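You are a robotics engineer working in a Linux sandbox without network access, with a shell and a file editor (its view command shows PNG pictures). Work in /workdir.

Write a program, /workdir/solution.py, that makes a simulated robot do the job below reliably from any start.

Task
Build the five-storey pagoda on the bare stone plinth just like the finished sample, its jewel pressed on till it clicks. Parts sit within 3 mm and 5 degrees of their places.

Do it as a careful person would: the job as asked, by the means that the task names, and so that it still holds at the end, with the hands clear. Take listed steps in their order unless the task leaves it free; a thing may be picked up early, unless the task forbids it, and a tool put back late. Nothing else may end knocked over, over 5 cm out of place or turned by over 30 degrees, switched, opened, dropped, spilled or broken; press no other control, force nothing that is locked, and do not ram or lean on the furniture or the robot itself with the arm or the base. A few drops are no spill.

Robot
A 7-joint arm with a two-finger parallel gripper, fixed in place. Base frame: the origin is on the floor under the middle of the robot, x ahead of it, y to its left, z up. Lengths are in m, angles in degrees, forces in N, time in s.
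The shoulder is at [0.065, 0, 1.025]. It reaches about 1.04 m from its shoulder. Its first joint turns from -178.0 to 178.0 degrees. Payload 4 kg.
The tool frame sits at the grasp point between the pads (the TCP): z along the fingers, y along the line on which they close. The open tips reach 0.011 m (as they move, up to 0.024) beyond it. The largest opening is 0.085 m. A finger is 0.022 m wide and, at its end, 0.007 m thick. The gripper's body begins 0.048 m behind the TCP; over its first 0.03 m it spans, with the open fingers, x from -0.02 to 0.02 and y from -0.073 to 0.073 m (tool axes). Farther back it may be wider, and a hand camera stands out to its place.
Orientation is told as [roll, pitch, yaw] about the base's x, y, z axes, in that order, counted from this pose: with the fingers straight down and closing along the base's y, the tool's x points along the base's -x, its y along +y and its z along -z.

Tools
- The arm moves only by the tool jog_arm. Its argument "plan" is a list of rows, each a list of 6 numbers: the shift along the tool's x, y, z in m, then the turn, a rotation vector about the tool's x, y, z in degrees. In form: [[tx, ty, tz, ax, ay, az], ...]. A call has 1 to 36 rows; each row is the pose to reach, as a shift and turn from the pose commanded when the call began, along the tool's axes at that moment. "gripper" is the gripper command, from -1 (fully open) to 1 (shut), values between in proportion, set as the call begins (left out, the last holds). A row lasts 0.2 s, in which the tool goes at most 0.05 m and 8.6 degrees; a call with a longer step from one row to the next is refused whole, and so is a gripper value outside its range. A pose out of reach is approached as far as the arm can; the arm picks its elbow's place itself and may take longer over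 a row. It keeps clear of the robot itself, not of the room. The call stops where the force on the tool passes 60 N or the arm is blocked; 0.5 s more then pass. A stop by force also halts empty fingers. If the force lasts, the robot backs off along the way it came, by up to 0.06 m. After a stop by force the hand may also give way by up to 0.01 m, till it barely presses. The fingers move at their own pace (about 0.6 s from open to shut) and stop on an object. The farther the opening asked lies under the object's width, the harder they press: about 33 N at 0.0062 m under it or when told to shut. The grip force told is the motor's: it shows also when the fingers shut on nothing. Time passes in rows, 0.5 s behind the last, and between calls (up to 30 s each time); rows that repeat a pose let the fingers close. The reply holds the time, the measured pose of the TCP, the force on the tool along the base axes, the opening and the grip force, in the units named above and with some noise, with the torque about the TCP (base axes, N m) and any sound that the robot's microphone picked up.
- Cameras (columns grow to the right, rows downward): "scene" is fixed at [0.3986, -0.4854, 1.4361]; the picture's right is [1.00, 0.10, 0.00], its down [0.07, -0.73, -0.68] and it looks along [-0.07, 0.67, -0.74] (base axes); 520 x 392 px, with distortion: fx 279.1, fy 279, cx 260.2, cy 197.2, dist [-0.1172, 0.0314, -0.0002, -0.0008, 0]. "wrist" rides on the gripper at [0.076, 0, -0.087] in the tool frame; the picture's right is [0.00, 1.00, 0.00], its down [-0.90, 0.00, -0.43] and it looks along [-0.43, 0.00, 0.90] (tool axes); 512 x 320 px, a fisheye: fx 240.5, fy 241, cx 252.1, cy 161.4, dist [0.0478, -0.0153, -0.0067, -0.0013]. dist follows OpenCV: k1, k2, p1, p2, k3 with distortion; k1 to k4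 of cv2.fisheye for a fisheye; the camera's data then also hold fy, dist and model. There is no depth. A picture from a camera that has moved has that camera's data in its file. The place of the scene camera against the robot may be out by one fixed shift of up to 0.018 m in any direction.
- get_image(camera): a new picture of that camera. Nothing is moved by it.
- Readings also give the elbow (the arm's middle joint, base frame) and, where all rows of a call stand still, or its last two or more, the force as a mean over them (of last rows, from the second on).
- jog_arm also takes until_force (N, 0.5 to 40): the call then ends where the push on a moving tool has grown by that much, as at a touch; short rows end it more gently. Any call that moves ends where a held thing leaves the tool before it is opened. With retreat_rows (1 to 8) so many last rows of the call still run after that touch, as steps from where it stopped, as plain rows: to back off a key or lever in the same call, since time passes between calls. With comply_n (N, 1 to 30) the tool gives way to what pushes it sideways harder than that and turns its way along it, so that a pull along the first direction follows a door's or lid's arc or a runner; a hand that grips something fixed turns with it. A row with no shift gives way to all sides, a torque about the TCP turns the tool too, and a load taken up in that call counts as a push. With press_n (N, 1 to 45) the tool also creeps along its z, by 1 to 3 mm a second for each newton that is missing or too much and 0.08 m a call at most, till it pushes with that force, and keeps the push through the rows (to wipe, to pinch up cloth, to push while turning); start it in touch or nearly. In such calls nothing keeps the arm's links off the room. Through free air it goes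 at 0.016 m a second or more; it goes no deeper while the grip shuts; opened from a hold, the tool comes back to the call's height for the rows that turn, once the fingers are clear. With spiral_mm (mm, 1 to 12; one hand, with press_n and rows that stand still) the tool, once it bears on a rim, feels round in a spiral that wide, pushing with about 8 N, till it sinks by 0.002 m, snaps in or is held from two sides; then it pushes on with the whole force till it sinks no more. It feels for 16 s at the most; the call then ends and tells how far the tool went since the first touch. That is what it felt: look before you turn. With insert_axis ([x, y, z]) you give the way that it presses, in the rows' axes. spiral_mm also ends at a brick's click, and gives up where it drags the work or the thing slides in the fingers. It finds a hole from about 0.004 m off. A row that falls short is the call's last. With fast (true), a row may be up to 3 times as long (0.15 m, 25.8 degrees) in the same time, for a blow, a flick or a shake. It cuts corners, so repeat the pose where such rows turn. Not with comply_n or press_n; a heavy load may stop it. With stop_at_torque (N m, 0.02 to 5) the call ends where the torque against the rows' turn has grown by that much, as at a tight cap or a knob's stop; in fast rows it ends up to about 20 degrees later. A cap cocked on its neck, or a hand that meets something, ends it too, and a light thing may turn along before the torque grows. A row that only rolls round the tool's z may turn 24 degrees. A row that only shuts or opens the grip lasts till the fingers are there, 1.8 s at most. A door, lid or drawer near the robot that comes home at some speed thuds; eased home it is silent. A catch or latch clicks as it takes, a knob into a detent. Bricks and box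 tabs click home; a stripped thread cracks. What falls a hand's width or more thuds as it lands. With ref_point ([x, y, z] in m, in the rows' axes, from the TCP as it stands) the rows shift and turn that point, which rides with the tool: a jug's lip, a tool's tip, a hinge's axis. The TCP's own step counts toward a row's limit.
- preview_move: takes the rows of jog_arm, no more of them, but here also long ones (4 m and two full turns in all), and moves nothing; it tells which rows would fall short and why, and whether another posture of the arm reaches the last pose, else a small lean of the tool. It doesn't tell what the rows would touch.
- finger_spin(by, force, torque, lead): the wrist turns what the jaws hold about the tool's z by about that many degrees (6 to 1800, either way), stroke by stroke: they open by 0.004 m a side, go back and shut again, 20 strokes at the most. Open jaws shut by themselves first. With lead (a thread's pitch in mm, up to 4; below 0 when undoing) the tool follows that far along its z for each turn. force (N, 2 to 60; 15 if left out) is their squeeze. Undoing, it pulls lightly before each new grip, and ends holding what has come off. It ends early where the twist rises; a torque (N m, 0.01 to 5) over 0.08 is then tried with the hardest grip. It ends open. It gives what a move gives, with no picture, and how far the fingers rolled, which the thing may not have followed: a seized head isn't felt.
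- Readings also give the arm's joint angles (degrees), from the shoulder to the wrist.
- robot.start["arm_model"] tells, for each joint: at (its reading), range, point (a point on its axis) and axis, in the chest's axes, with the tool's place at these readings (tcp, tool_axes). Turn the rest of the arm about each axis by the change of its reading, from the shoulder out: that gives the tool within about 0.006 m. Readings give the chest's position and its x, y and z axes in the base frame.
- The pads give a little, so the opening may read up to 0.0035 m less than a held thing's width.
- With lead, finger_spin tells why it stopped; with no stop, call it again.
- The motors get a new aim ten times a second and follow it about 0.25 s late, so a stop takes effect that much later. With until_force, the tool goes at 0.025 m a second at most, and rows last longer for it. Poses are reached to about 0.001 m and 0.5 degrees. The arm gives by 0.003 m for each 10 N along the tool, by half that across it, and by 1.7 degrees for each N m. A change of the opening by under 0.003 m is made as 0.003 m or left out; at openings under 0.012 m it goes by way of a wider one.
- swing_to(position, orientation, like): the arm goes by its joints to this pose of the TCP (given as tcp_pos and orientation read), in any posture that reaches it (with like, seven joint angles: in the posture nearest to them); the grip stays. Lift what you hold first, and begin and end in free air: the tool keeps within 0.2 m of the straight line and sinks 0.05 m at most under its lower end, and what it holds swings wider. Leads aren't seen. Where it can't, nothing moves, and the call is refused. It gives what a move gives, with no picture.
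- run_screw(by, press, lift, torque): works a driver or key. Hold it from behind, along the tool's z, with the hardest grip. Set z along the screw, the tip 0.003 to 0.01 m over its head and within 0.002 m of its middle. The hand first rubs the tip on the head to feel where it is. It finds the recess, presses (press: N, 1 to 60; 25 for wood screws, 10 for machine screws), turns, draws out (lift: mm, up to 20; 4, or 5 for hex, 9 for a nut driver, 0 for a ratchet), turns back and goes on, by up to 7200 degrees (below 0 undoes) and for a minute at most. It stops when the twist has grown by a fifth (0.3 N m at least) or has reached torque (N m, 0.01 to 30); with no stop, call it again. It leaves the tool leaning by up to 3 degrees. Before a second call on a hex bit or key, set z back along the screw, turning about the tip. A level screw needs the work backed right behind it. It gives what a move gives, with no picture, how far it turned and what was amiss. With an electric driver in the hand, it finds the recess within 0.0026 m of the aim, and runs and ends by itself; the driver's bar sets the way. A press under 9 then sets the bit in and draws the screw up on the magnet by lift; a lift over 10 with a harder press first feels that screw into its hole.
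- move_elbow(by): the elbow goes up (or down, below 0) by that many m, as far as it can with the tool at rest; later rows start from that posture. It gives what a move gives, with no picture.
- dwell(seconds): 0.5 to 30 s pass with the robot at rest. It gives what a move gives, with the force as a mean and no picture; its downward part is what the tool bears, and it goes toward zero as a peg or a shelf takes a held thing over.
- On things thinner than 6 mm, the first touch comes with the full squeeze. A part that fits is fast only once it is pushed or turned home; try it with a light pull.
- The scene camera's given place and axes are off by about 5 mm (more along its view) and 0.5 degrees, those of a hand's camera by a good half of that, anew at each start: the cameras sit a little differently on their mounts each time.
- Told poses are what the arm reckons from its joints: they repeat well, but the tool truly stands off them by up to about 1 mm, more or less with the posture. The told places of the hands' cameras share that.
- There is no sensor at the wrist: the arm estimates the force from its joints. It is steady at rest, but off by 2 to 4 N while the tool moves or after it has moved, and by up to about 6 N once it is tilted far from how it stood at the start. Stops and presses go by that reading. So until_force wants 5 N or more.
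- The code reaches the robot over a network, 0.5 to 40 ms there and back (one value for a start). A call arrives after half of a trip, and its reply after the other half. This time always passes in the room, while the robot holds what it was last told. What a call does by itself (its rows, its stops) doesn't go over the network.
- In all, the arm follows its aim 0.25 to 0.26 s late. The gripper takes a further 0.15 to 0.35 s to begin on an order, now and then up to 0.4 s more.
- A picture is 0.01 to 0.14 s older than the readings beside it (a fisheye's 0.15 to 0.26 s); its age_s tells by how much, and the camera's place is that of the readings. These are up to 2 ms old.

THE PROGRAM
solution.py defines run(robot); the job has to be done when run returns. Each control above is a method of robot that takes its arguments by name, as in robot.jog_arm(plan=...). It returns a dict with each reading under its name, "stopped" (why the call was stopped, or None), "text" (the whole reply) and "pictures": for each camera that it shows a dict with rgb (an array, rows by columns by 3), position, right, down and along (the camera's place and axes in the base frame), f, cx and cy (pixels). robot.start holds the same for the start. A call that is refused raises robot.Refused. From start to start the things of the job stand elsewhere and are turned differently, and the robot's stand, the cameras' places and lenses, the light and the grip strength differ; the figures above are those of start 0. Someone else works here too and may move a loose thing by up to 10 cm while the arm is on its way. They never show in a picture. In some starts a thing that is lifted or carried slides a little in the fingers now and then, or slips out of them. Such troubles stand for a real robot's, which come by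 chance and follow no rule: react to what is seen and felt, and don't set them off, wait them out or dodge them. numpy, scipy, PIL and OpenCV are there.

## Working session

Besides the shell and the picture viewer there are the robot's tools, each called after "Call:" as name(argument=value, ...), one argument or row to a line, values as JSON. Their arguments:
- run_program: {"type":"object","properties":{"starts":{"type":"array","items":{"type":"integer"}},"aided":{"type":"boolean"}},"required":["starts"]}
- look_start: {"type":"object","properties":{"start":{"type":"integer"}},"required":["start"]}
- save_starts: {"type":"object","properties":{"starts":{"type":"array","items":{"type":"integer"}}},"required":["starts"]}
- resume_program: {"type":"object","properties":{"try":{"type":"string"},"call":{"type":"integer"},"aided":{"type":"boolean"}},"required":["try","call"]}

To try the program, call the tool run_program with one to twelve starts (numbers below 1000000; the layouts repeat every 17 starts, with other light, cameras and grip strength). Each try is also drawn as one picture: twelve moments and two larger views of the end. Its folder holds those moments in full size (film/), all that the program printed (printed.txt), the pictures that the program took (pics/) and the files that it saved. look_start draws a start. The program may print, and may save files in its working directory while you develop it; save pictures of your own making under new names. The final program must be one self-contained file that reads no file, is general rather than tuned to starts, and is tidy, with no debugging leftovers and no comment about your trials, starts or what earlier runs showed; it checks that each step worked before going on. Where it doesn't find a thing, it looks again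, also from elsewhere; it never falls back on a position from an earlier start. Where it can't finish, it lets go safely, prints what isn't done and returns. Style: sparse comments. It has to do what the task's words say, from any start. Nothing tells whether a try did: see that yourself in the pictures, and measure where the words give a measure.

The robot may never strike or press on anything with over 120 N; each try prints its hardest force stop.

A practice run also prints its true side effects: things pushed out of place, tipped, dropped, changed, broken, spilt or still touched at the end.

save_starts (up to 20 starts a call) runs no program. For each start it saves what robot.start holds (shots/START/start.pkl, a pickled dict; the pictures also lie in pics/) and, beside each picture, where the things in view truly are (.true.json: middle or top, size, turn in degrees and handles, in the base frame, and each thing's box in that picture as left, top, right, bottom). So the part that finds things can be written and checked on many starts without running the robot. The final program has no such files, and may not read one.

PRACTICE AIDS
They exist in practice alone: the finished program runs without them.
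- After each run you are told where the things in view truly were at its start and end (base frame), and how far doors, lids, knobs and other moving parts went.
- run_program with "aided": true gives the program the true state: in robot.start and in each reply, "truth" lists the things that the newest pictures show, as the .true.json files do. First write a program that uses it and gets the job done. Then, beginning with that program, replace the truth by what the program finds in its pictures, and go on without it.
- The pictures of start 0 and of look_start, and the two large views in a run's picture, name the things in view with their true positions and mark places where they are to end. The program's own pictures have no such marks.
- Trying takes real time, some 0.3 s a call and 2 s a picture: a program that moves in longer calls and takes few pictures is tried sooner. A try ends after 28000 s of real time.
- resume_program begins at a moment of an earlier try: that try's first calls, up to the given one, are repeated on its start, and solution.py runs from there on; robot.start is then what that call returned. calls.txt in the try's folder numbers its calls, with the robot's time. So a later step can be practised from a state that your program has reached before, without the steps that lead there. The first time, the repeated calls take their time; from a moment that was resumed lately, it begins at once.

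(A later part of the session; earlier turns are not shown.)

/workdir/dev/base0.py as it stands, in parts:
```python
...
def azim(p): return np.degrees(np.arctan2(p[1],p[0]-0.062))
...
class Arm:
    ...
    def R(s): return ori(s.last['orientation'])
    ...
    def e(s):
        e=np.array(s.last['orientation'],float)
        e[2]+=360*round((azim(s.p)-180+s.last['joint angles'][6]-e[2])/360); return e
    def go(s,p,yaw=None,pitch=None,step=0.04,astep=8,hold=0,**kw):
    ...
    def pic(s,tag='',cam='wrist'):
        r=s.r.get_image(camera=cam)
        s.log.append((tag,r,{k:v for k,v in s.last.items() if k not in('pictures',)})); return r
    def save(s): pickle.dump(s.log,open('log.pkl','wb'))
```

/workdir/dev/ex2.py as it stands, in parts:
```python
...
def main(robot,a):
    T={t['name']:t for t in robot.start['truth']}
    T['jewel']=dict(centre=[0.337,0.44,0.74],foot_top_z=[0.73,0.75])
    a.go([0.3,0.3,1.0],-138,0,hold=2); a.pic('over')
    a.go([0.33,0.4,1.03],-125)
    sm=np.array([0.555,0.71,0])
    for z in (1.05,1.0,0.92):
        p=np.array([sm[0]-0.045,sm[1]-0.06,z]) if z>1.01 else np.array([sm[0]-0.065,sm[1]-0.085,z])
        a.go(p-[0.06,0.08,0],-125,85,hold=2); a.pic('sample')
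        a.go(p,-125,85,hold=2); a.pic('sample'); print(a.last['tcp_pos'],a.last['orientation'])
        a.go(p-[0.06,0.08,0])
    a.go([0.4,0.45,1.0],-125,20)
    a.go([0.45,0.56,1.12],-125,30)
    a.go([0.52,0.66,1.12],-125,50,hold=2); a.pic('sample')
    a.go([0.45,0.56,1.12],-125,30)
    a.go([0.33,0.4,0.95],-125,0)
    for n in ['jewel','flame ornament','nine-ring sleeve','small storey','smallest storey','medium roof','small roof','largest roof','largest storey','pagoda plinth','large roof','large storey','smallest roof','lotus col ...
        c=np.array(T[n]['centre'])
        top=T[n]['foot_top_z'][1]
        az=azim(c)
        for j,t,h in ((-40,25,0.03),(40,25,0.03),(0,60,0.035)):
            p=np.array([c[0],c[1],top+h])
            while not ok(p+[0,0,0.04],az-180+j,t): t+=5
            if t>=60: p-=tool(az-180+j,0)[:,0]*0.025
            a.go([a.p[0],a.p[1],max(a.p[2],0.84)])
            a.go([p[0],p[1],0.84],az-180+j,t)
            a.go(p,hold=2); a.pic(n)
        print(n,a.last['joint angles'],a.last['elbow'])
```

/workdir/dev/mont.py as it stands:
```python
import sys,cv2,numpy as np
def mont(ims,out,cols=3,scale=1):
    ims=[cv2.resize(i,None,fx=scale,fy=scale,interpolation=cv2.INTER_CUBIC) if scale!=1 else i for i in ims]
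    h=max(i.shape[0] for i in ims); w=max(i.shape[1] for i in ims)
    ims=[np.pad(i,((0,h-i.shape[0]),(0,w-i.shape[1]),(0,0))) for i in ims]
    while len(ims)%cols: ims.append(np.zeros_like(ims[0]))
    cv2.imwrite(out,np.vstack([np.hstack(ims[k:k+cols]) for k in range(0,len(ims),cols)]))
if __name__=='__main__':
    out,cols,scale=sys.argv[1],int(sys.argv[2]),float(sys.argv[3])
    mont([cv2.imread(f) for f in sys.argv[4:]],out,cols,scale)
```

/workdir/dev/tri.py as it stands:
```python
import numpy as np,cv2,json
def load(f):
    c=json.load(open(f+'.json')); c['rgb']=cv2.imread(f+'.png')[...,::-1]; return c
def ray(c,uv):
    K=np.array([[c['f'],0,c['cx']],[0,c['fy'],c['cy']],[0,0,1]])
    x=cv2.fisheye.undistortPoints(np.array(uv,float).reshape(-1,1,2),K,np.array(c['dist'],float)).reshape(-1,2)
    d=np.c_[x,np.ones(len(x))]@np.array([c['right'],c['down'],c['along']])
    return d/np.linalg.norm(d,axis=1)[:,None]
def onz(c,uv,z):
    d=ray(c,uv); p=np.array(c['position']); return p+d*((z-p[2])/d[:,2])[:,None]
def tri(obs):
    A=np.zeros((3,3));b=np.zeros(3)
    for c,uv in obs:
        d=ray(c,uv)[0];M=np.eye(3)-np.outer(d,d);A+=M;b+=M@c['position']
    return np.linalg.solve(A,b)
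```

View /workdir/pics/a.png

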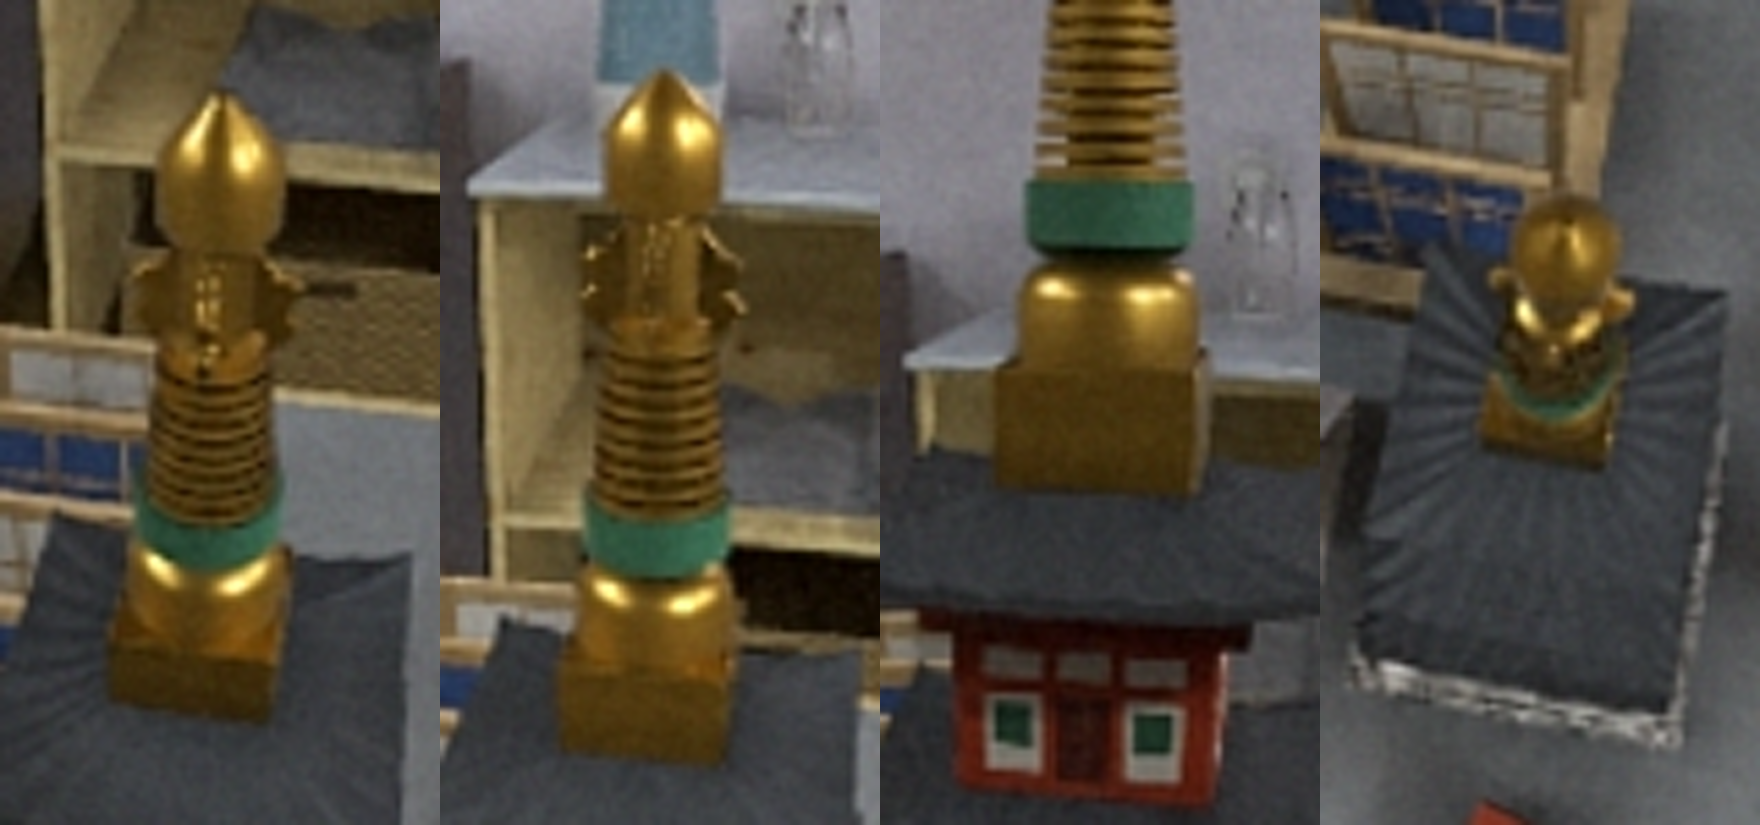

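View /workdir/pics/b.png

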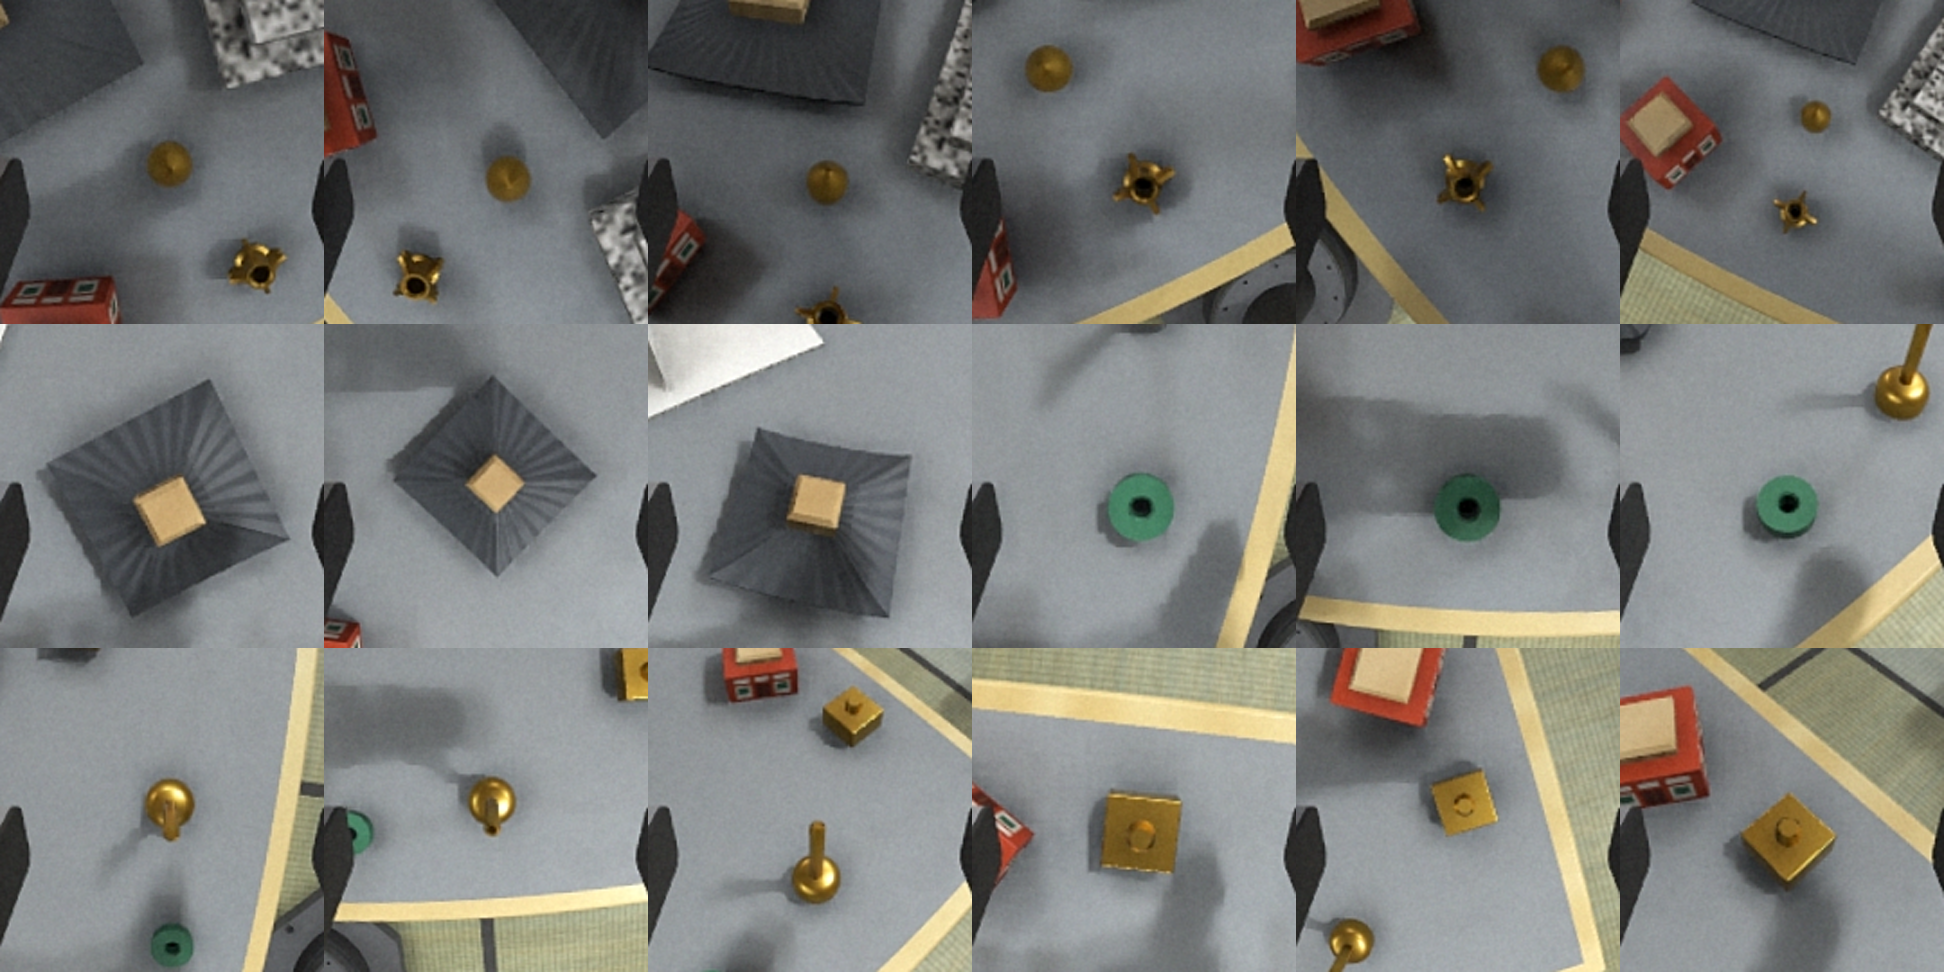

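```bash
cd /workdir; cat > dev/vis0.py <<'E'
import numpy as np, cv2
from scipy.spatial.transform import Rotation as Rot
MM=1e-3
def Rz(a): return Rot.from_euler('z',a,degrees=True).as_matrix()
class View:
    def __init__(s,pic):
        s.rgb=pic['rgb']; s.pos0=np.array(pic['position'],float)
        A=np.array([pic['right'],pic['down'],pic['along']],float).T
        u,_,v=np.linalg.svd(A); s.A0=u@v
        s.f=np.array([pic['f'],pic['fy']]); s.c=np.array([pic['cx'],pic['cy']]); s.k=np.array(pic['dist'])
        s.mount(np.zeros(6))
        im=s.rgb.astype(np.float32)
        s.im=im
    def mount(s,m):
        s.pos=s.pos0+s.A0@m[:3]; s.A=s.A0@Rot.from_rotvec(m[3:]).as_matrix()
    def project(s,P):
        q=(P-s.pos)@s.A; r=np.hypot(q[...,0],q[...,1])+1e-12; t=np.arctan2(r,q[...,2]); t2=t*t
        d=t*(1+t2*(s.k[0]+t2*(s.k[1]+t2*(s.k[2]+t2*s.k[3]))))
        return q[...,:2]*(d/r)[...,None]*s.f+s.c
def sq(*rings):
    return np.array([(x*w/2,y*w/2,z) for w,z in rings for x,y in((1,1),(-1,1),(-1,-1),(1,-1))])*MM
def rd(*rings):
    a=np.arange(32)*np.pi/16
    return np.concatenate([np.c_[np.cos(a)*w/2,np.sin(a)*w/2,np.full(32,z)] for w,z in rings])*MM
def outline(v,layers,step=2.0):
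    C=np.concatenate([V for m,V in layers]).mean(0); w=C-v.pos; w/=np.linalg.norm(w)
    e1=np.cross(w,v.A[:,1]); e1/=np.linalg.norm(e1); e2=np.cross(w,e1)
    def flat(P):
        q=P-v.pos; return np.c_[q@e1,q@e2]/(q@w)[:,None]*v.f[0]
    H=[]
    for m,V in layers:
        x=flat(V); i=cv2.convexHull(x.astype(np.float32),returnPoints=False)[:,0]; j=np.roll(i,-1)
        d=x[j]-x[i]; l=np.linalg.norm(d,axis=1); n=np.c_[d[:,1],-d[:,0]]/(l[:,None]+1e-9)
        if ((x[i]-x[i].mean(0))*n).sum()<0: n=-n
        H.append((x,i,j,l,n))
    def depth(k,X):
        x,i,j,l,n=H[k]; return (X@n.T-(x[i]*n).sum(1)).max(1)
    out=[]
    for k,(m,V) in enumerate(layers):
        if m is None or m=='dark': continue
        x,i,j,l,n=H[k]; c=np.r_[0,np.cumsum(l)]; s=np.arange(step/2,c[-1],step); e=np.searchsorted(c,s)-1; t=(s-c[e])/l[e]
        X=x[i[e]]*(1-t[:,None])+x[j[e]]*t[:,None]
        keep=(l[e]<8)|((t*l[e]>1.5)&((1-t)*l[e]>1.5)); behind=np.full(len(s),'none',object)
        for q in range(len(layers)):
            if q>k: keep&=depth(q,X)>2
            elif q<k:
                d=depth(q,X); behind[d<0]=layers[q][0]
                if layers[q][0] not in ('dark',None): keep&=np.abs(d)>2
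        keep&=behind!=m
        for a in np.flatnonzero(keep): out.append((k,i[e[a]],j[e[a]],t[a],m,behind[a]))
    return out
CH={'wood':(0,2),'gold':(0,2),'red':(0,1),'green':(1,0)}
def measure(v,layers,S,reach):
    k,i,j,t=[np.array([s[q] for s in S]) for q in range(4)]
    A=np.array([layers[a][1][b] for a,b in zip(k,i)]); B=np.array([layers[a][1][b] for a,b in zip(k,j)])
    P=A+(B-A)*t[:,None]; u=v.project(P); d=v.project(P+(B-A)*1e-3)-u; d/=np.linalg.norm(d,axis=1)[:,None]
    n=np.c_[d[:,1],-d[:,0]]
    cen=np.array([v.project(V.mean(0)) for m,V in layers])[k]
    n*=np.sign(((u-cen)*n).sum(1))[:,None]
    o=np.arange(-reach-1.5,reach+1.51,0.25)
    pr=0
    for sft in(-0.7,0,0.7):
        X=(u+d*sft)[:,None]+n[:,None]*o[None,:,None]
        pr=pr+cv2.remap(v.im,X[...,0].astype(np.float32),X[...,1].astype(np.float32),cv2.INTER_CUBIC)/3
    ch=np.array([(1,0) if (s[4],s[5])==('wood','red') else CH[s[4]] for s in S])
    r=np.arange(len(S)); a=pr[r,:,ch[:,0]]; b=pr[r,:,ch[:,1]]
    wr=np.array([(s[4],s[5])==('wood','red') for s in S])
    lin=np.where(wr[:,None],a,a-b); rat=(a-b)/(a+b+30)
    g=rat[:,:-8]-rat[:,8:]; gl=lin[:,:-6]-lin[:,6:]; gl=gl[:,1:-1]; oo=o[4:-4]
    p=(g*np.exp(-0.5*(oo/(1.5*reach))**2)).argmax(1); st=g[r,p]
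    gl=np.where(np.abs(oo[None]-oo[p][:,None])<=1.5,gl,0); gl=np.maximum(gl-0.5*gl.max(1)[:,None],0)
    off=(gl*oo).sum(1)/(gl.sum(1)+1e-9)
    ok=(st>0.06)&(gl.sum(1)>0)&(u[:,0]>5)&(u[:,0]<506)&(u[:,1]>5)&(u[:,1]<314)
    return dict(k=k[ok],i=i[ok],j=j[ok],t=t[ok],n=n[ok],x=(u+n*off[:,None])[ok],N=len(S),mat=[s[4] for s,o_ in zip(S,ok) if o_])
def resid(v,layers,M):
    st=np.r_[0,np.cumsum([len(V) for m,V in layers])]; V=np.concatenate([V for m,V in layers])
    A=V[st[M['k']]+M['i']]; B=V[st[M['k']]+M['j']]
    return ((v.project(A+(B-A)*M['t'][:,None])-M['x'])*M['n']).sum(1)
E
cat > dev/geo.py <<'E'
import sys,pickle,json,glob
from vis0 import *
from scipy.optimize import least_squares
from mont import mont
import tri
T={t['name']:t for t in json.load(open('../shots/0/pics/000_scene.true.json'))['things']}
T['jewel']=dict(centre=[0.337,0.44,0.74],yaw=0,size=[.015,.015,.02])
pics=[]
for r in('003','004','005'):
    for f in sorted(glob.glob(f'../runs/{r}_start0/pics/*wrist.png')): pics.append(tri.load(f[:-4]))
views=[View(p) for p in pics]
G=dict(sh0=33,sh=25,st=5,sc=1.5,rt=21,rH=29,rc=1.5,pw=40,pb=24,pH=32,fw=26,fh=15,pegd=9,fH=23,dd=24,dh=8,d2=21,dh2=12,d3=15,dH=14,rod=6,mH=72,cd=22,cH=10,cb=2,cd0=18,s0=20,s1=16,sH=25,j0=14,j1=15,jh1=8,j2=13,jh2=12,j3=7,jh3=16,jH=20)
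SN=['largest','large','medium','small','smallest']
for k in range(5): G[f'sw{k}']=55-5*k; G[f'stw{k}']=40-5*k; G[f'rw{k}']=[33,29,25,21,16][k]
def shape(n,G):
    if n.endswith('storey'):
        k=SN.index(n.split()[0]); h=G['sh0'] if k==0 else G['sh']; w=G[f'sw{k}']; t=G[f'stw{k}']
        return [('red',sq((w,0),(w,h))),('wood',sq((t,h),(t,h+G['st']-G['sc']),(t-2*G['sc'],h+G['st'])))]
    if n.endswith('roof'):
        k=SN.index(n.split()[0]); t=G[f'rw{k}']
        return [('wood',sq((t,G['rt']),(t,G['rH']-G['rc']),(t-2*G['rc'],G['rH'])))]
    if n.endswith('plinth'):
        t=G['pw']; return [('wood',sq((t,G['pb']),(t,G['pH']-G['rc']),(t-2*G['rc'],G['pH'])))]
    if n.endswith('foot'): return [('gold',sq((G['fw'],0),(G['fw'],G['fh']))),('gold',rd((G['pegd'],G['fh']),(G['pegd'],G['fH']-1),(G['pegd']-2,G['fH'])))]
    if n.endswith('mast'): return [('gold',rd((G['dd'],0),(G['dd'],G['dh']),(G['d2'],G['dh2']),(G['d3'],G['dH']))),('gold',rd((G['rod'],G['dH']),(G['rod'],G['mH']-1),(G['rod']-2,G['mH'])))]
    if n.endswith('collar'): return [('green',rd((G['cd0'],0),(G['cd'],G['cb']),(G['cd'],G['cH'])))]
    if n.endswith('sleeve'): return [('gold',rd((G['s0'],0),(G['s1'],G['sH'])))]
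    if n=='jewel': return [('gold',rd((G['j0'],0),(G['j1'],G['jh1']),(G['j2'],G['jh2']),(G['j3'],G['jh3']),(0.5,G['jH'])))]
names=[n for n in T if 'flame' not in n]
X={('g',k):float(v) for k,v in G.items()}; SG={k:2.0 for k in X}
for n in names:
    for q,val in zip('xya',(T[n]['centre'][0]*1e3,T[n]['centre'][1]*1e3,T[n]['yaw'])): X[n,q]=val; SG[n,q]=3
for q in range(6): X['m',q]=0.; SG['m',q]=5 if q<3 else 10
X['z',0]=730.;SG['z',0]=0.3
for k in('rH','pH','fH','mH','cH','sH'): SG['g',k]=0.3
keys=list(X); x0=np.array([X[k] for k in keys]); sg=np.array([SG[k] for k in keys]); x=x0.copy()
def world(n,D):
    G={k[1]:v for k,v in D.items() if k[0]=='g'}; R=Rz(D[n,'a']); p=np.array([D[n,'x'],D[n,'y'],D['z',0]])*MM
    return [(m,V@R.T+p) for m,V in shape(n,G)]
obs=[]
for vi,v in enumerate(views):
    for n in names:
        c=np.array(T[n]['centre']); d=np.linalg.norm(c-v.pos); u=v.project(c)
        if d<0.24 and ((abs(u[0]-252)<60 and 30<u[1]<262) or (abs(u[0]-252)<170 and 30<u[1]<160)): obs.append((vi,n))
print(len(obs))
def setm(D):
    m=np.array([D['m',q] for q in range(6)])*1e-3
    for v in views: v.mount(m)
for reach in (8,6,4,2.5,2,2):
    D=dict(zip(keys,x)); setm(D); W={n:world(n,D) for n in names}
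    MS=[measure(views[vi],W[n],outline(views[vi],W[n],3),reach) for vi,n in obs]
    def fun(x):
        D=dict(zip(keys,x)); setm(D); W={n:world(n,D) for n in names}
        return np.concatenate([resid(views[vi],W[n],M) for (vi,n),M in zip(obs,MS) if len(M['t'])])
    for it in range(3):
        r=fun(x); J=np.array([(fun(x+0.01*e)-r)/0.01 for e in np.eye(len(x))]).T
        dx=np.zeros(len(x))
        for _ in range(8):
            w=1/(1+((r+J@dx)/(reach/5))**2)/ (1.5**2)
            pw=1/sg**2*(np.array([30 if k[0]=='g' else 1 for k in keys]) if reach>3 else 1)
            H=(J.T*w)@J+np.diag(pw); dx=-np.linalg.solve(H,(J.T*w)@r+(x-x0)*pw)
        x=x+dx
        if reach>2: break
    print(reach,np.median(np.abs(fun(x))),len(r),flush=True)
sd=np.sqrt(np.diag(np.linalg.inv(H)))
print(' '.join(f'{k[0] if k[0]!="g" else ""}{k[1]}={a:.2f}({s:.2f})' for k,a,s in zip(keys,x,sd)))
D=dict(zip(keys,x)); setm(D); pickle.dump(D,open('geo.pkl','wb'))
ims=[];seen={}
for (vi,n),M in zip(obs,MS):
    v=views[vi]
    if np.linalg.norm(np.array(T[n]['centre'])-v.pos)>0.17 or seen.get(n,0)>=2: continue
    seen[n]=seen.get(n,0)+1
    W=world(n,D); u=v.project(np.concatenate([V for m,V in W]).mean(0)).astype(int)-50; u=np.clip(u,0,[412,220])
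    im=cv2.resize(v.rgb[u[1]:u[1]+100,u[0]:u[0]+100,::-1],None,fx=3,fy=3,interpolation=cv2.INTER_CUBIC)
    r=resid(v,W,M)
    for p,rr,nn in zip(M['x'],r,M['n']):
        q=((p-u+0.5)*3).astype(int); cv2.circle(im,tuple(map(int,q)),0,(0,255,0),-1)
        q=((p+rr*nn-u+0.5)*3).astype(int); cv2.circle(im,tuple(map(int,q)),1,(255,0,255),-1)
    ims.append(im)
mont(ims,'../pics/a.png',6)
E
cd dev; time python3 geo.py
```

```text
140
8 0.33446377774385294 9923
6 0.305036011147068 9860
4 0.29931913963310186 9899
2.5 0.2567662785522775 9898
2 0.2512061174315439 9845
2 0.2491541845479256 9845
sh0=32.25(0.22) sh=23.90(0.16) st=5.25(1.36) sc=0.88(1.37) rt=17.00(0.21) rH=29.11(0.23) rc=1.87(0.27) pw=39.96(0.14) pb=19.97(0.32) pH=31.87(0.23) fw=25.10(0.27) fh=16.83(0.57) pegd=9.00(2.00) fH=23.00(0.30) dd=22.89(0.29) dh=7.70(0.98) d2=20.30(1.55) dh2=11.02(1.30) d3=15.00(2.00) dH=14.00(2.00) rod=5.39(0.23) mH=71.93(0.28) cd=21.75(0.23) cH=10.13(0.26) cb=3.15(0.80) cd0=18.68(0.99) s0=19.39(0.19) s1=15.22(0.25) sH=24.96(0.23) j0=13.09(0.22) j1=15.96(0.15) jh1=8.79(0.42) j2=13.77(0.95) jh2=11.49(0.89) j3=7.01(1.72) jh3=16.00(1.09) jH=19.37(0.99) sw0=54.71(0.13) stw0=37.82(0.14) rw0=35.20(0.11) sw1=49.80(0.10) stw1=32.92(0.12) rw1=30.11(0.17) sw2=44.92(0.14) stw2=27.90(0.17) rw2=26.29(0.20) sw3=39.82(0.08) stw3=23.88(0.10) rw3=22.32(0.14) sw4=34.86(0.11) stw4=19.84(0.14) rw4=18.14(0.21) pagoda plinthx=458.23(0.09) pagoda plinthy=412.17(0.07) pagoda plintha=-57.55(0.24) largest storeyx=473.58(0.07) largest storeyy=601.99(0.07) largest storeya=-63.01(0.19) largest roofx=370.85(0.07) largest roofy=534.43(0.07) largest roofa=-44.01(0.25) large storeyx=594.01(0.05) large storeyy=181.59(0.05) large storeya=46.15(0.17) large roofx=572.89(0.12) large roofy=310.99(0.11) large roofa=-29.53(0.57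) medium storeyx=833.81(0.09) medium storeyy=79.47(0.08) medium storeya=103.56(0.28) medium roofx=152.27(0.14) medium roofy=740.25(0.14) medium roofa=-69.53(0.77) small storeyx=263.79(0.04) small storeyy=457.68(0.04) small storeya=115.52(0.16) small roofx=280.44(0.09) small roofy=649.76(0.11) small roofa=-176.21(0.63) smallest storeyx=228.65(0.06) smallest storeyy=570.95(0.06) smallest storeya=-154.98(0.28) smallest roofx=738.59(0.17) smallest roofy=192.89(0.14) smallest roofa=-86.63(1.18) square spire footx=794.59(0.15) square spire footy=17.55(0.14) square spire foota=135.45(0.82) spire mastx=695.36(0.16) spire masty=34.06(0.11) spire masta=161.85(2.88) lotus collarx=634.50(0.14) lotus collary=77.43(0.14) lotus collara=114.99(2.86) nine-ring sleevex=379.18(0.09) nine-ring sleevey=325.27(0.08) nine-ring sleevea=-24.23(2.75) jewelx=341.13(0.07) jewely=441.67(0.07) jewela=-0.02(2.75) m0=-1.32(0.09) m1=0.50(0.11) m2=-0.36(0.08) m3=-0.29(0.70) m4=-1.75(0.56) m5=-1.57(0.33) z0=729.50(0.13)
real	0m8.392s
user	0m9.436s
sys	0m0.308s
```

View /workdir/pics/a.png

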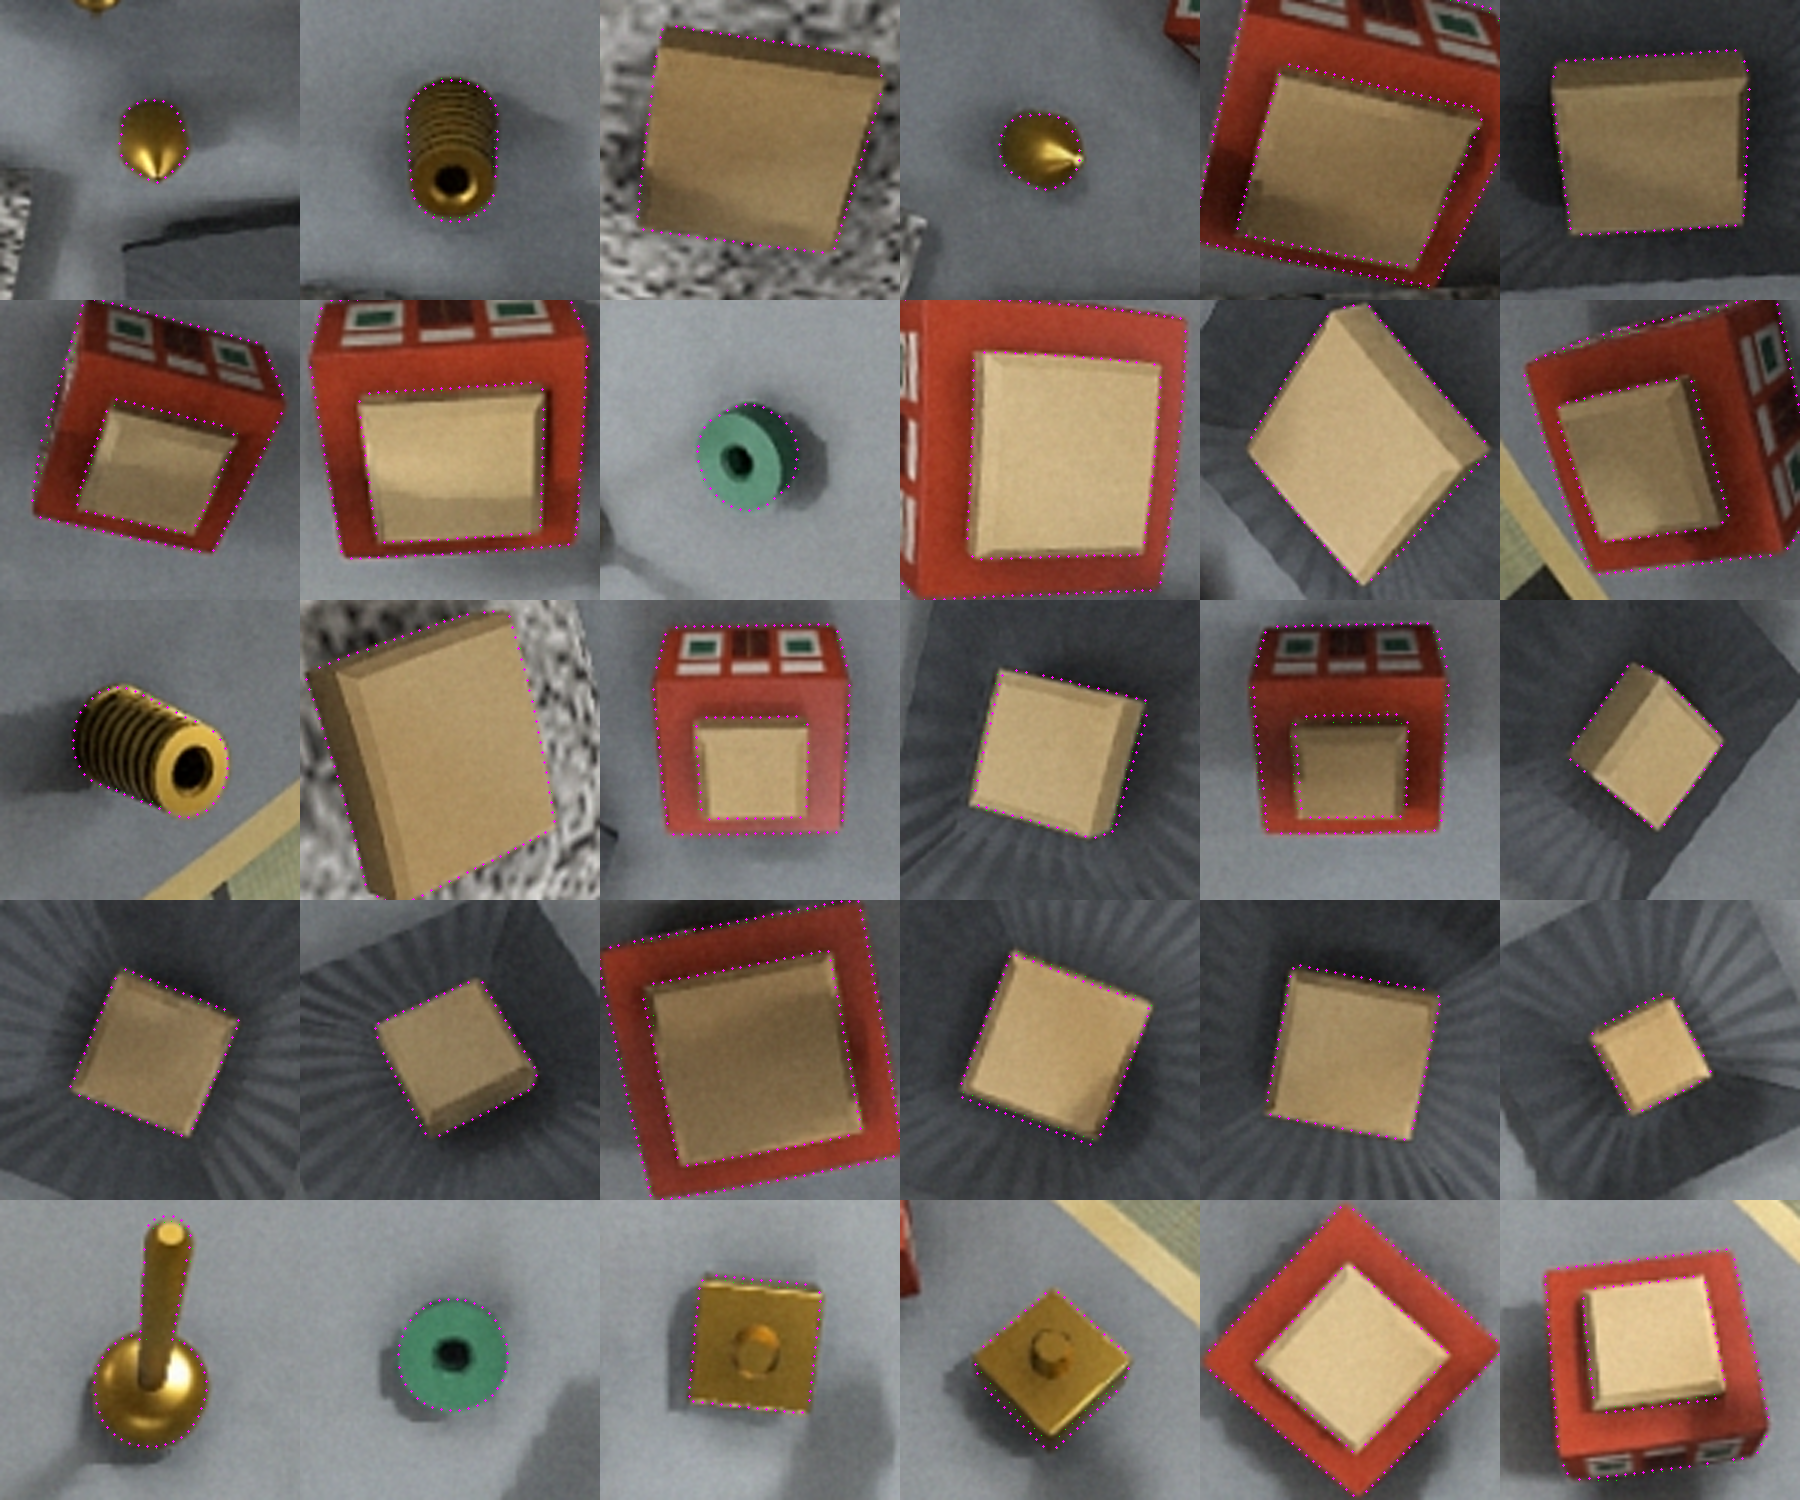

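```bash
cd /workdir; cat > dev/ex3.py <<'E'
def run(robot):
    a=Arm(robot)
    try: main(robot,a)
    finally: a.save()
def pol(az,r,z): return np.array([0.062+r*np.cos(np.radians(az)),r*np.sin(np.radians(az)),z])
def main(robot,a):
    T={t['name']:t for t in robot.start['truth']}
    az=azim(a.p)
    p=pol(az,0.42,1.03)
    a.yaw=a.e[2];a.pitch=0
    a.go([a.p[0],a.p[1],1.06])
    try:
        a.last=robot.swing_to(position=list(p),orientation=[0,15,float((az-180+180)%360-180)],like=[float(az),10,0,100,0,55,0])
        print('swing',a.last['t'],a.last['joint angles'],a.last['stopped'])
    except robot.Refused as e: print('refused',e)
    a.go(p,az-180,15,hold=2); a.pic('over')
    P=np.array([t['centre'][:2] for n,t in T.items() if 'leaflet' not in n])
    c=P.mean(0); u=np.linalg.svd(P-c)[2][0]; n=np.array([u[1],-u[0]])
    if n@c<0: n=-n
    u=np.array([-n[1],n[0]]); az=np.degrees(np.arctan2(n[1],n[0]))
    a.go(pol(az,0.42,1.03),az-180,15,hold=2); a.pic('over')
    s=(P-c)@u
    for k,t in enumerate(np.linspace(s.min()+0.04,s.max()-0.04,6)):
        q=c+u*t-n*0.06; p=np.array([q[0],q[1],0.87]); tilt=10
        while not ok(p,az-180,tilt): tilt+=5
        a.go([p[0],p[1],0.88],az-180,tilt);a.go(p,hold=2); a.pic('strip')
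    print(a.last['joint angles'],a.last['elbow'])
    a.last=robot.move_elbow(by=0.3); print(a.last['t'],a.last['joint angles'],a.last['elbow'])
E
cat dev/base0.py dev/ex3.py > solution.py
```

```text
(no output)
```

Call:
run_program(
  starts=[5,11,12],
  aided=true,
)

```text
start 5: the program ran to its end; ended at 28 s after 25 calls; force stops 0; side effects: none; picture: runs/006_start5/film.png
truly, at the start (base frame, m): pagoda plinth middle [0.452, 0.396, 0.746], turned -45.0 degrees; largest storey middle [0.197, 0.452, 0.749], turned 166.0 degrees; largest roof middle [0.333, 0.471, 0.744], turned 140.0 degrees; large storey middle [0.497, 0.154, 0.745], turned -61.0 degrees; large roof middle [0.542, 0.256, 0.744], turned 39.0 degrees; medium storey middle [0.636, 0.076, 0.745], turned -140.0 degrees; medium roof middle [0.148, 0.706, 0.744], turned -6.0 degrees; small storey middle [0.193, 0.573, 0.745], turned 81.0 degrees; small roof middle [0.265, 0.631, 0.744], turned 144.0 degrees; smallest storey middle [0.078, 0.613, 0.745], turned 137.0 degrees; smallest roof middle [0.686, 0.169, 0.744], turned -158.0 degrees; square spire foot middle [0.561, 0.085, 0.741], turned 7.0 degrees; spire mast middle [0.768, 0.123, 0.766], turned -6.0 degrees; lotus collar middle [0.67, 0.012, 0.735], turned 154.0 degrees; nine-ring sleeve middle [0.379, 0.571, 0.742], turned -122.0 degrees; flame ornament middle [0.27, 0.388, 0.738], turned -126.0 degrees
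truly, at the end (base frame, m): pagoda plinth middle [0.452, 0.396, 0.746], turned -45.0 degrees; largest storey middle [0.197, 0.452, 0.749], turned 166.0 degrees; largest roof middle [0.333, 0.471, 0.744], turned 140.0 degrees; large storey middle [0.497, 0.154, 0.745], turned -61.0 degrees; large roof middle [0.542, 0.256, 0.744], turned 39.0 degrees; medium storey middle [0.636, 0.076, 0.745], turned -140.0 degrees; medium roof middle [0.148, 0.706, 0.744], turned -6.0 degrees; small storey middle [0.193, 0.573, 0.745], turned 81.0 degrees; small roof middle [0.265, 0.631, 0.744], turned 144.0 degrees; smallest storey middle [0.078, 0.613, 0.745], turned 137.0 degrees; smallest roof middle [0.686, 0.169, 0.744], turned -158.0 degrees; square spire foot middle [0.561, 0.085, 0.741], turned 7.0 degrees; spire mast middle [0.768, 0.123, 0.766], turned -6.0 degrees; lotus collar middle [0.67, 0.012, 0.735], turned 154.0 degrees; nine-ring sleeve middle [0.379, 0.571, 0.742], turned -122.0 degrees; flame ornament middle [0.27, 0.388, 0.738], turned -126.0 degrees
swing 6.9 [84.5, 6.3, 1.9, 104.8, -0.3, 53.9, 0.8] None
short [0.37019805 0.28533132 1.03      ] [0.3701 0.2839 1.0285] [58.9, 6.3, 18.8, 105.5, -3.3, 53.5, 3.7]
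[104.8, 46.4, 29.2, 75.1, -17.1, 55.8, -33.6] [-0.013, 0.2982, 1.3131]
27.9 [101.5, 45.4, 22.7, 74.9, -11.2, 54.9, -37.6] [0.005, 0.2959, 1.3191]

start 11: the program ran to its end; ended at 34 s after 25 calls; force stops 0; side effects: none; picture: runs/006_start11/film.png
truly, at the start (base frame, m): pagoda plinth middle [0.468, 0.357, 0.746], turned -41.0 degrees; largest storey middle [0.234, 0.41, 0.749], turned -131.0 degrees; largest roof middle [0.372, 0.485, 0.744], turned -51.0 degrees; large storey middle [0.758, 0.038, 0.745], turned -165.0 degrees; large roof middle [0.596, 0.233, 0.744], turned -49.0 degrees; medium storey middle [0.802, 0.108, 0.745], turned 71.0 degrees; medium roof middle [0.133, 0.632, 0.744], turned -56.0 degrees; small storey middle [0.394, 0.276, 0.745], turned -126.0 degrees; small roof middle [0.246, 0.58, 0.744], turned 130.0 degrees; smallest storey middle [0.152, 0.479, 0.745], turned -128.0 degrees; smallest roof middle [0.683, 0.163, 0.744], turned -65.0 degrees; square spire foot middle [0.601, 0.069, 0.741], turned 0.0 degrees; spire mast middle [0.768, -0.046, 0.766], turned 145.0 degrees; lotus collar middle [0.42, 0.172, 0.735], turned 7.0 degrees; nine-ring sleeve middle [0.334, 0.353, 0.742], turned -12.0 degrees; flame ornament middle [0.265, 0.471, 0.738], turned -67.0 degrees
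truly, at the end (base frame, m): pagoda plinth middle [0.468, 0.357, 0.746], turned -41.0 degrees; largest storey middle [0.234, 0.41, 0.749], turned -131.0 degrees; largest roof middle [0.372, 0.485, 0.744], turned -51.0 degrees; large storey middle [0.758, 0.038, 0.745], turned -165.0 degrees; large roof middle [0.596, 0.233, 0.744], turned -49.0 degrees; medium storey middle [0.802, 0.108, 0.745], turned 71.0 degrees; medium roof middle [0.133, 0.632, 0.744], turned -56.0 degrees; small storey middle [0.394, 0.276, 0.745], turned -126.0 degrees; small roof middle [0.246, 0.58, 0.744], turned 130.0 degrees; smallest storey middle [0.152, 0.479, 0.745], turned -128.0 degrees; smallest roof middle [0.683, 0.163, 0.744], turned -65.0 degrees; square spire foot middle [0.601, 0.069, 0.741], turned 0.0 degrees; spire mast middle [0.768, -0.046, 0.766], turned 145.0 degrees; lotus collar middle [0.42, 0.172, 0.735], turned 7.0 degrees; nine-ring sleeve middle [0.334, 0.353, 0.742], turned -12.0 degrees; flame ornament middle [0.265, 0.471, 0.738], turned -67.0 degrees
swing 9.2 [-9.7, 6.7, -0.7, 104.6, 0.0, 53.7, 0.2] None
short [0.34272618 0.31239848 1.03      ] [0.3447 0.3133 1.03  ] [22.3, 8.6, -28.7, 103.6, 5.6, 54.1, -5.2]
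[83.7, 36.2, -9.1, 91.6, 17.0, 46.3, -53.9] [0.0921, 0.245, 1.3648]
33.8 [83.7, 36.2, -9.1, 91.6, 17.0, 46.3, -53.9] [0.0921, 0.246, 1.365]

start 12: the program ran to its end; ended at 31 s after 25 calls; force stops 0; side effects: none; picture: runs/006_start12/film.png
truly, at the start (base frame, m): pagoda plinth middle [0.468, 0.324, 0.746], turned -40.0 degrees; largest storey middle [0.052, 0.622, 0.749], turned 147.0 degrees; largest roof middle [0.294, 0.395, 0.744], turned -132.0 degrees; large storey middle [0.367, 0.241, 0.745], turned -52.0 degrees; large roof middle [0.56, 0.22, 0.744], turned -47.0 degrees; medium storey middle [0.72, 0.112, 0.745], turned 33.0 degrees; medium roof middle [0.178, 0.601, 0.744], turned -50.0 degrees; small storey middle [0.156, 0.417, 0.745], turned -44.0 degrees; small roof middle [0.244, 0.508, 0.744], turned -35.0 degrees; smallest storey middle [0.106, 0.464, 0.745], turned 98.0 degrees; smallest roof middle [0.61, 0.082, 0.744], turned 79.0 degrees; square spire foot middle [0.521, 0.125, 0.741], turned 146.0 degrees; spire mast middle [0.439, 0.097, 0.766], turned -50.0 degrees; lotus collar middle [0.745, 0.017, 0.735], turned -27.0 degrees; nine-ring sleeve middle [0.489, 0.18, 0.742], turned -110.0 degrees; flame ornament middle [0.373, 0.169, 0.738], turned -139.0 degrees
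truly, at the end (base frame, m): pagoda plinth middle [0.468, 0.324, 0.746], turned -40.0 degrees; largest storey middle [0.052, 0.622, 0.749], turned 147.0 degrees; largest roof middle [0.294, 0.395, 0.744], turned -132.0 degrees; large storey middle [0.367, 0.241, 0.745], turned -52.0 degrees; large roof middle [0.56, 0.22, 0.744], turned -47.0 degrees; medium storey middle [0.72, 0.112, 0.745], turned 33.0 degrees; medium roof middle [0.178, 0.601, 0.744], turned -50.0 degrees; small storey middle [0.156, 0.417, 0.745], turned -44.0 degrees; small roof middle [0.244, 0.508, 0.744], turned -35.0 degrees; smallest storey middle [0.106, 0.464, 0.745], turned 98.0 degrees; smallest roof middle [0.61, 0.082, 0.744], turned 79.0 degrees; square spire foot middle [0.521, 0.125, 0.741], turned 146.0 degrees; spire mast middle [0.439, 0.097, 0.766], turned -50.0 degrees; nine-ring sleeve middle [0.489, 0.18, 0.742], turned -110.0 degrees; flame ornament middle [0.373, 0.169, 0.738], turned -139.0 degrees; spire jewel middle [0.262, 0.277, 0.739], turned 9.0 degrees
swing 8.6 [-5.6, 6.9, -7.3, 104.4, 1.3, 53.6, -0.8] None
[93.1, 36.4, -7.2, 90.8, 16.2, 47.3, -60.9] [0.0521, 0.249, 1.3639]
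31.4 [93.1, 36.4, -7.2, 90.8, 16.2, 47.3, -60.9] [0.0521, 0.249, 1.3639]
```

```bash
cd /workdir; python3 dev/mont.py pics/a.png 3 1.1 runs/006_start5/film/{00,03,06,08,10,11}*.png runs/006_start5/pics/0{04,06,11,19}*wrist.png 2>&1 | tail -1; ls runs/006_start5/pics; python3 dev/mont.py pics/b.png 3 1.1 runs/006_start5/pics/*wrist.png
```

```text
000_scene.json
000_scene.png
000_wrist.json
000_wrist.png
005_wrist.json
005_wrist.png
007_wrist.json
007_wrist.png
011_wrist.json
011_wrist.png
014_wrist.json
014_wrist.png
018_wrist.json
018_wrist.png
021_wrist.json
021_wrist.png
025_wrist.json
025_wrist.png
028_wrist.json
028_wrist.png
```

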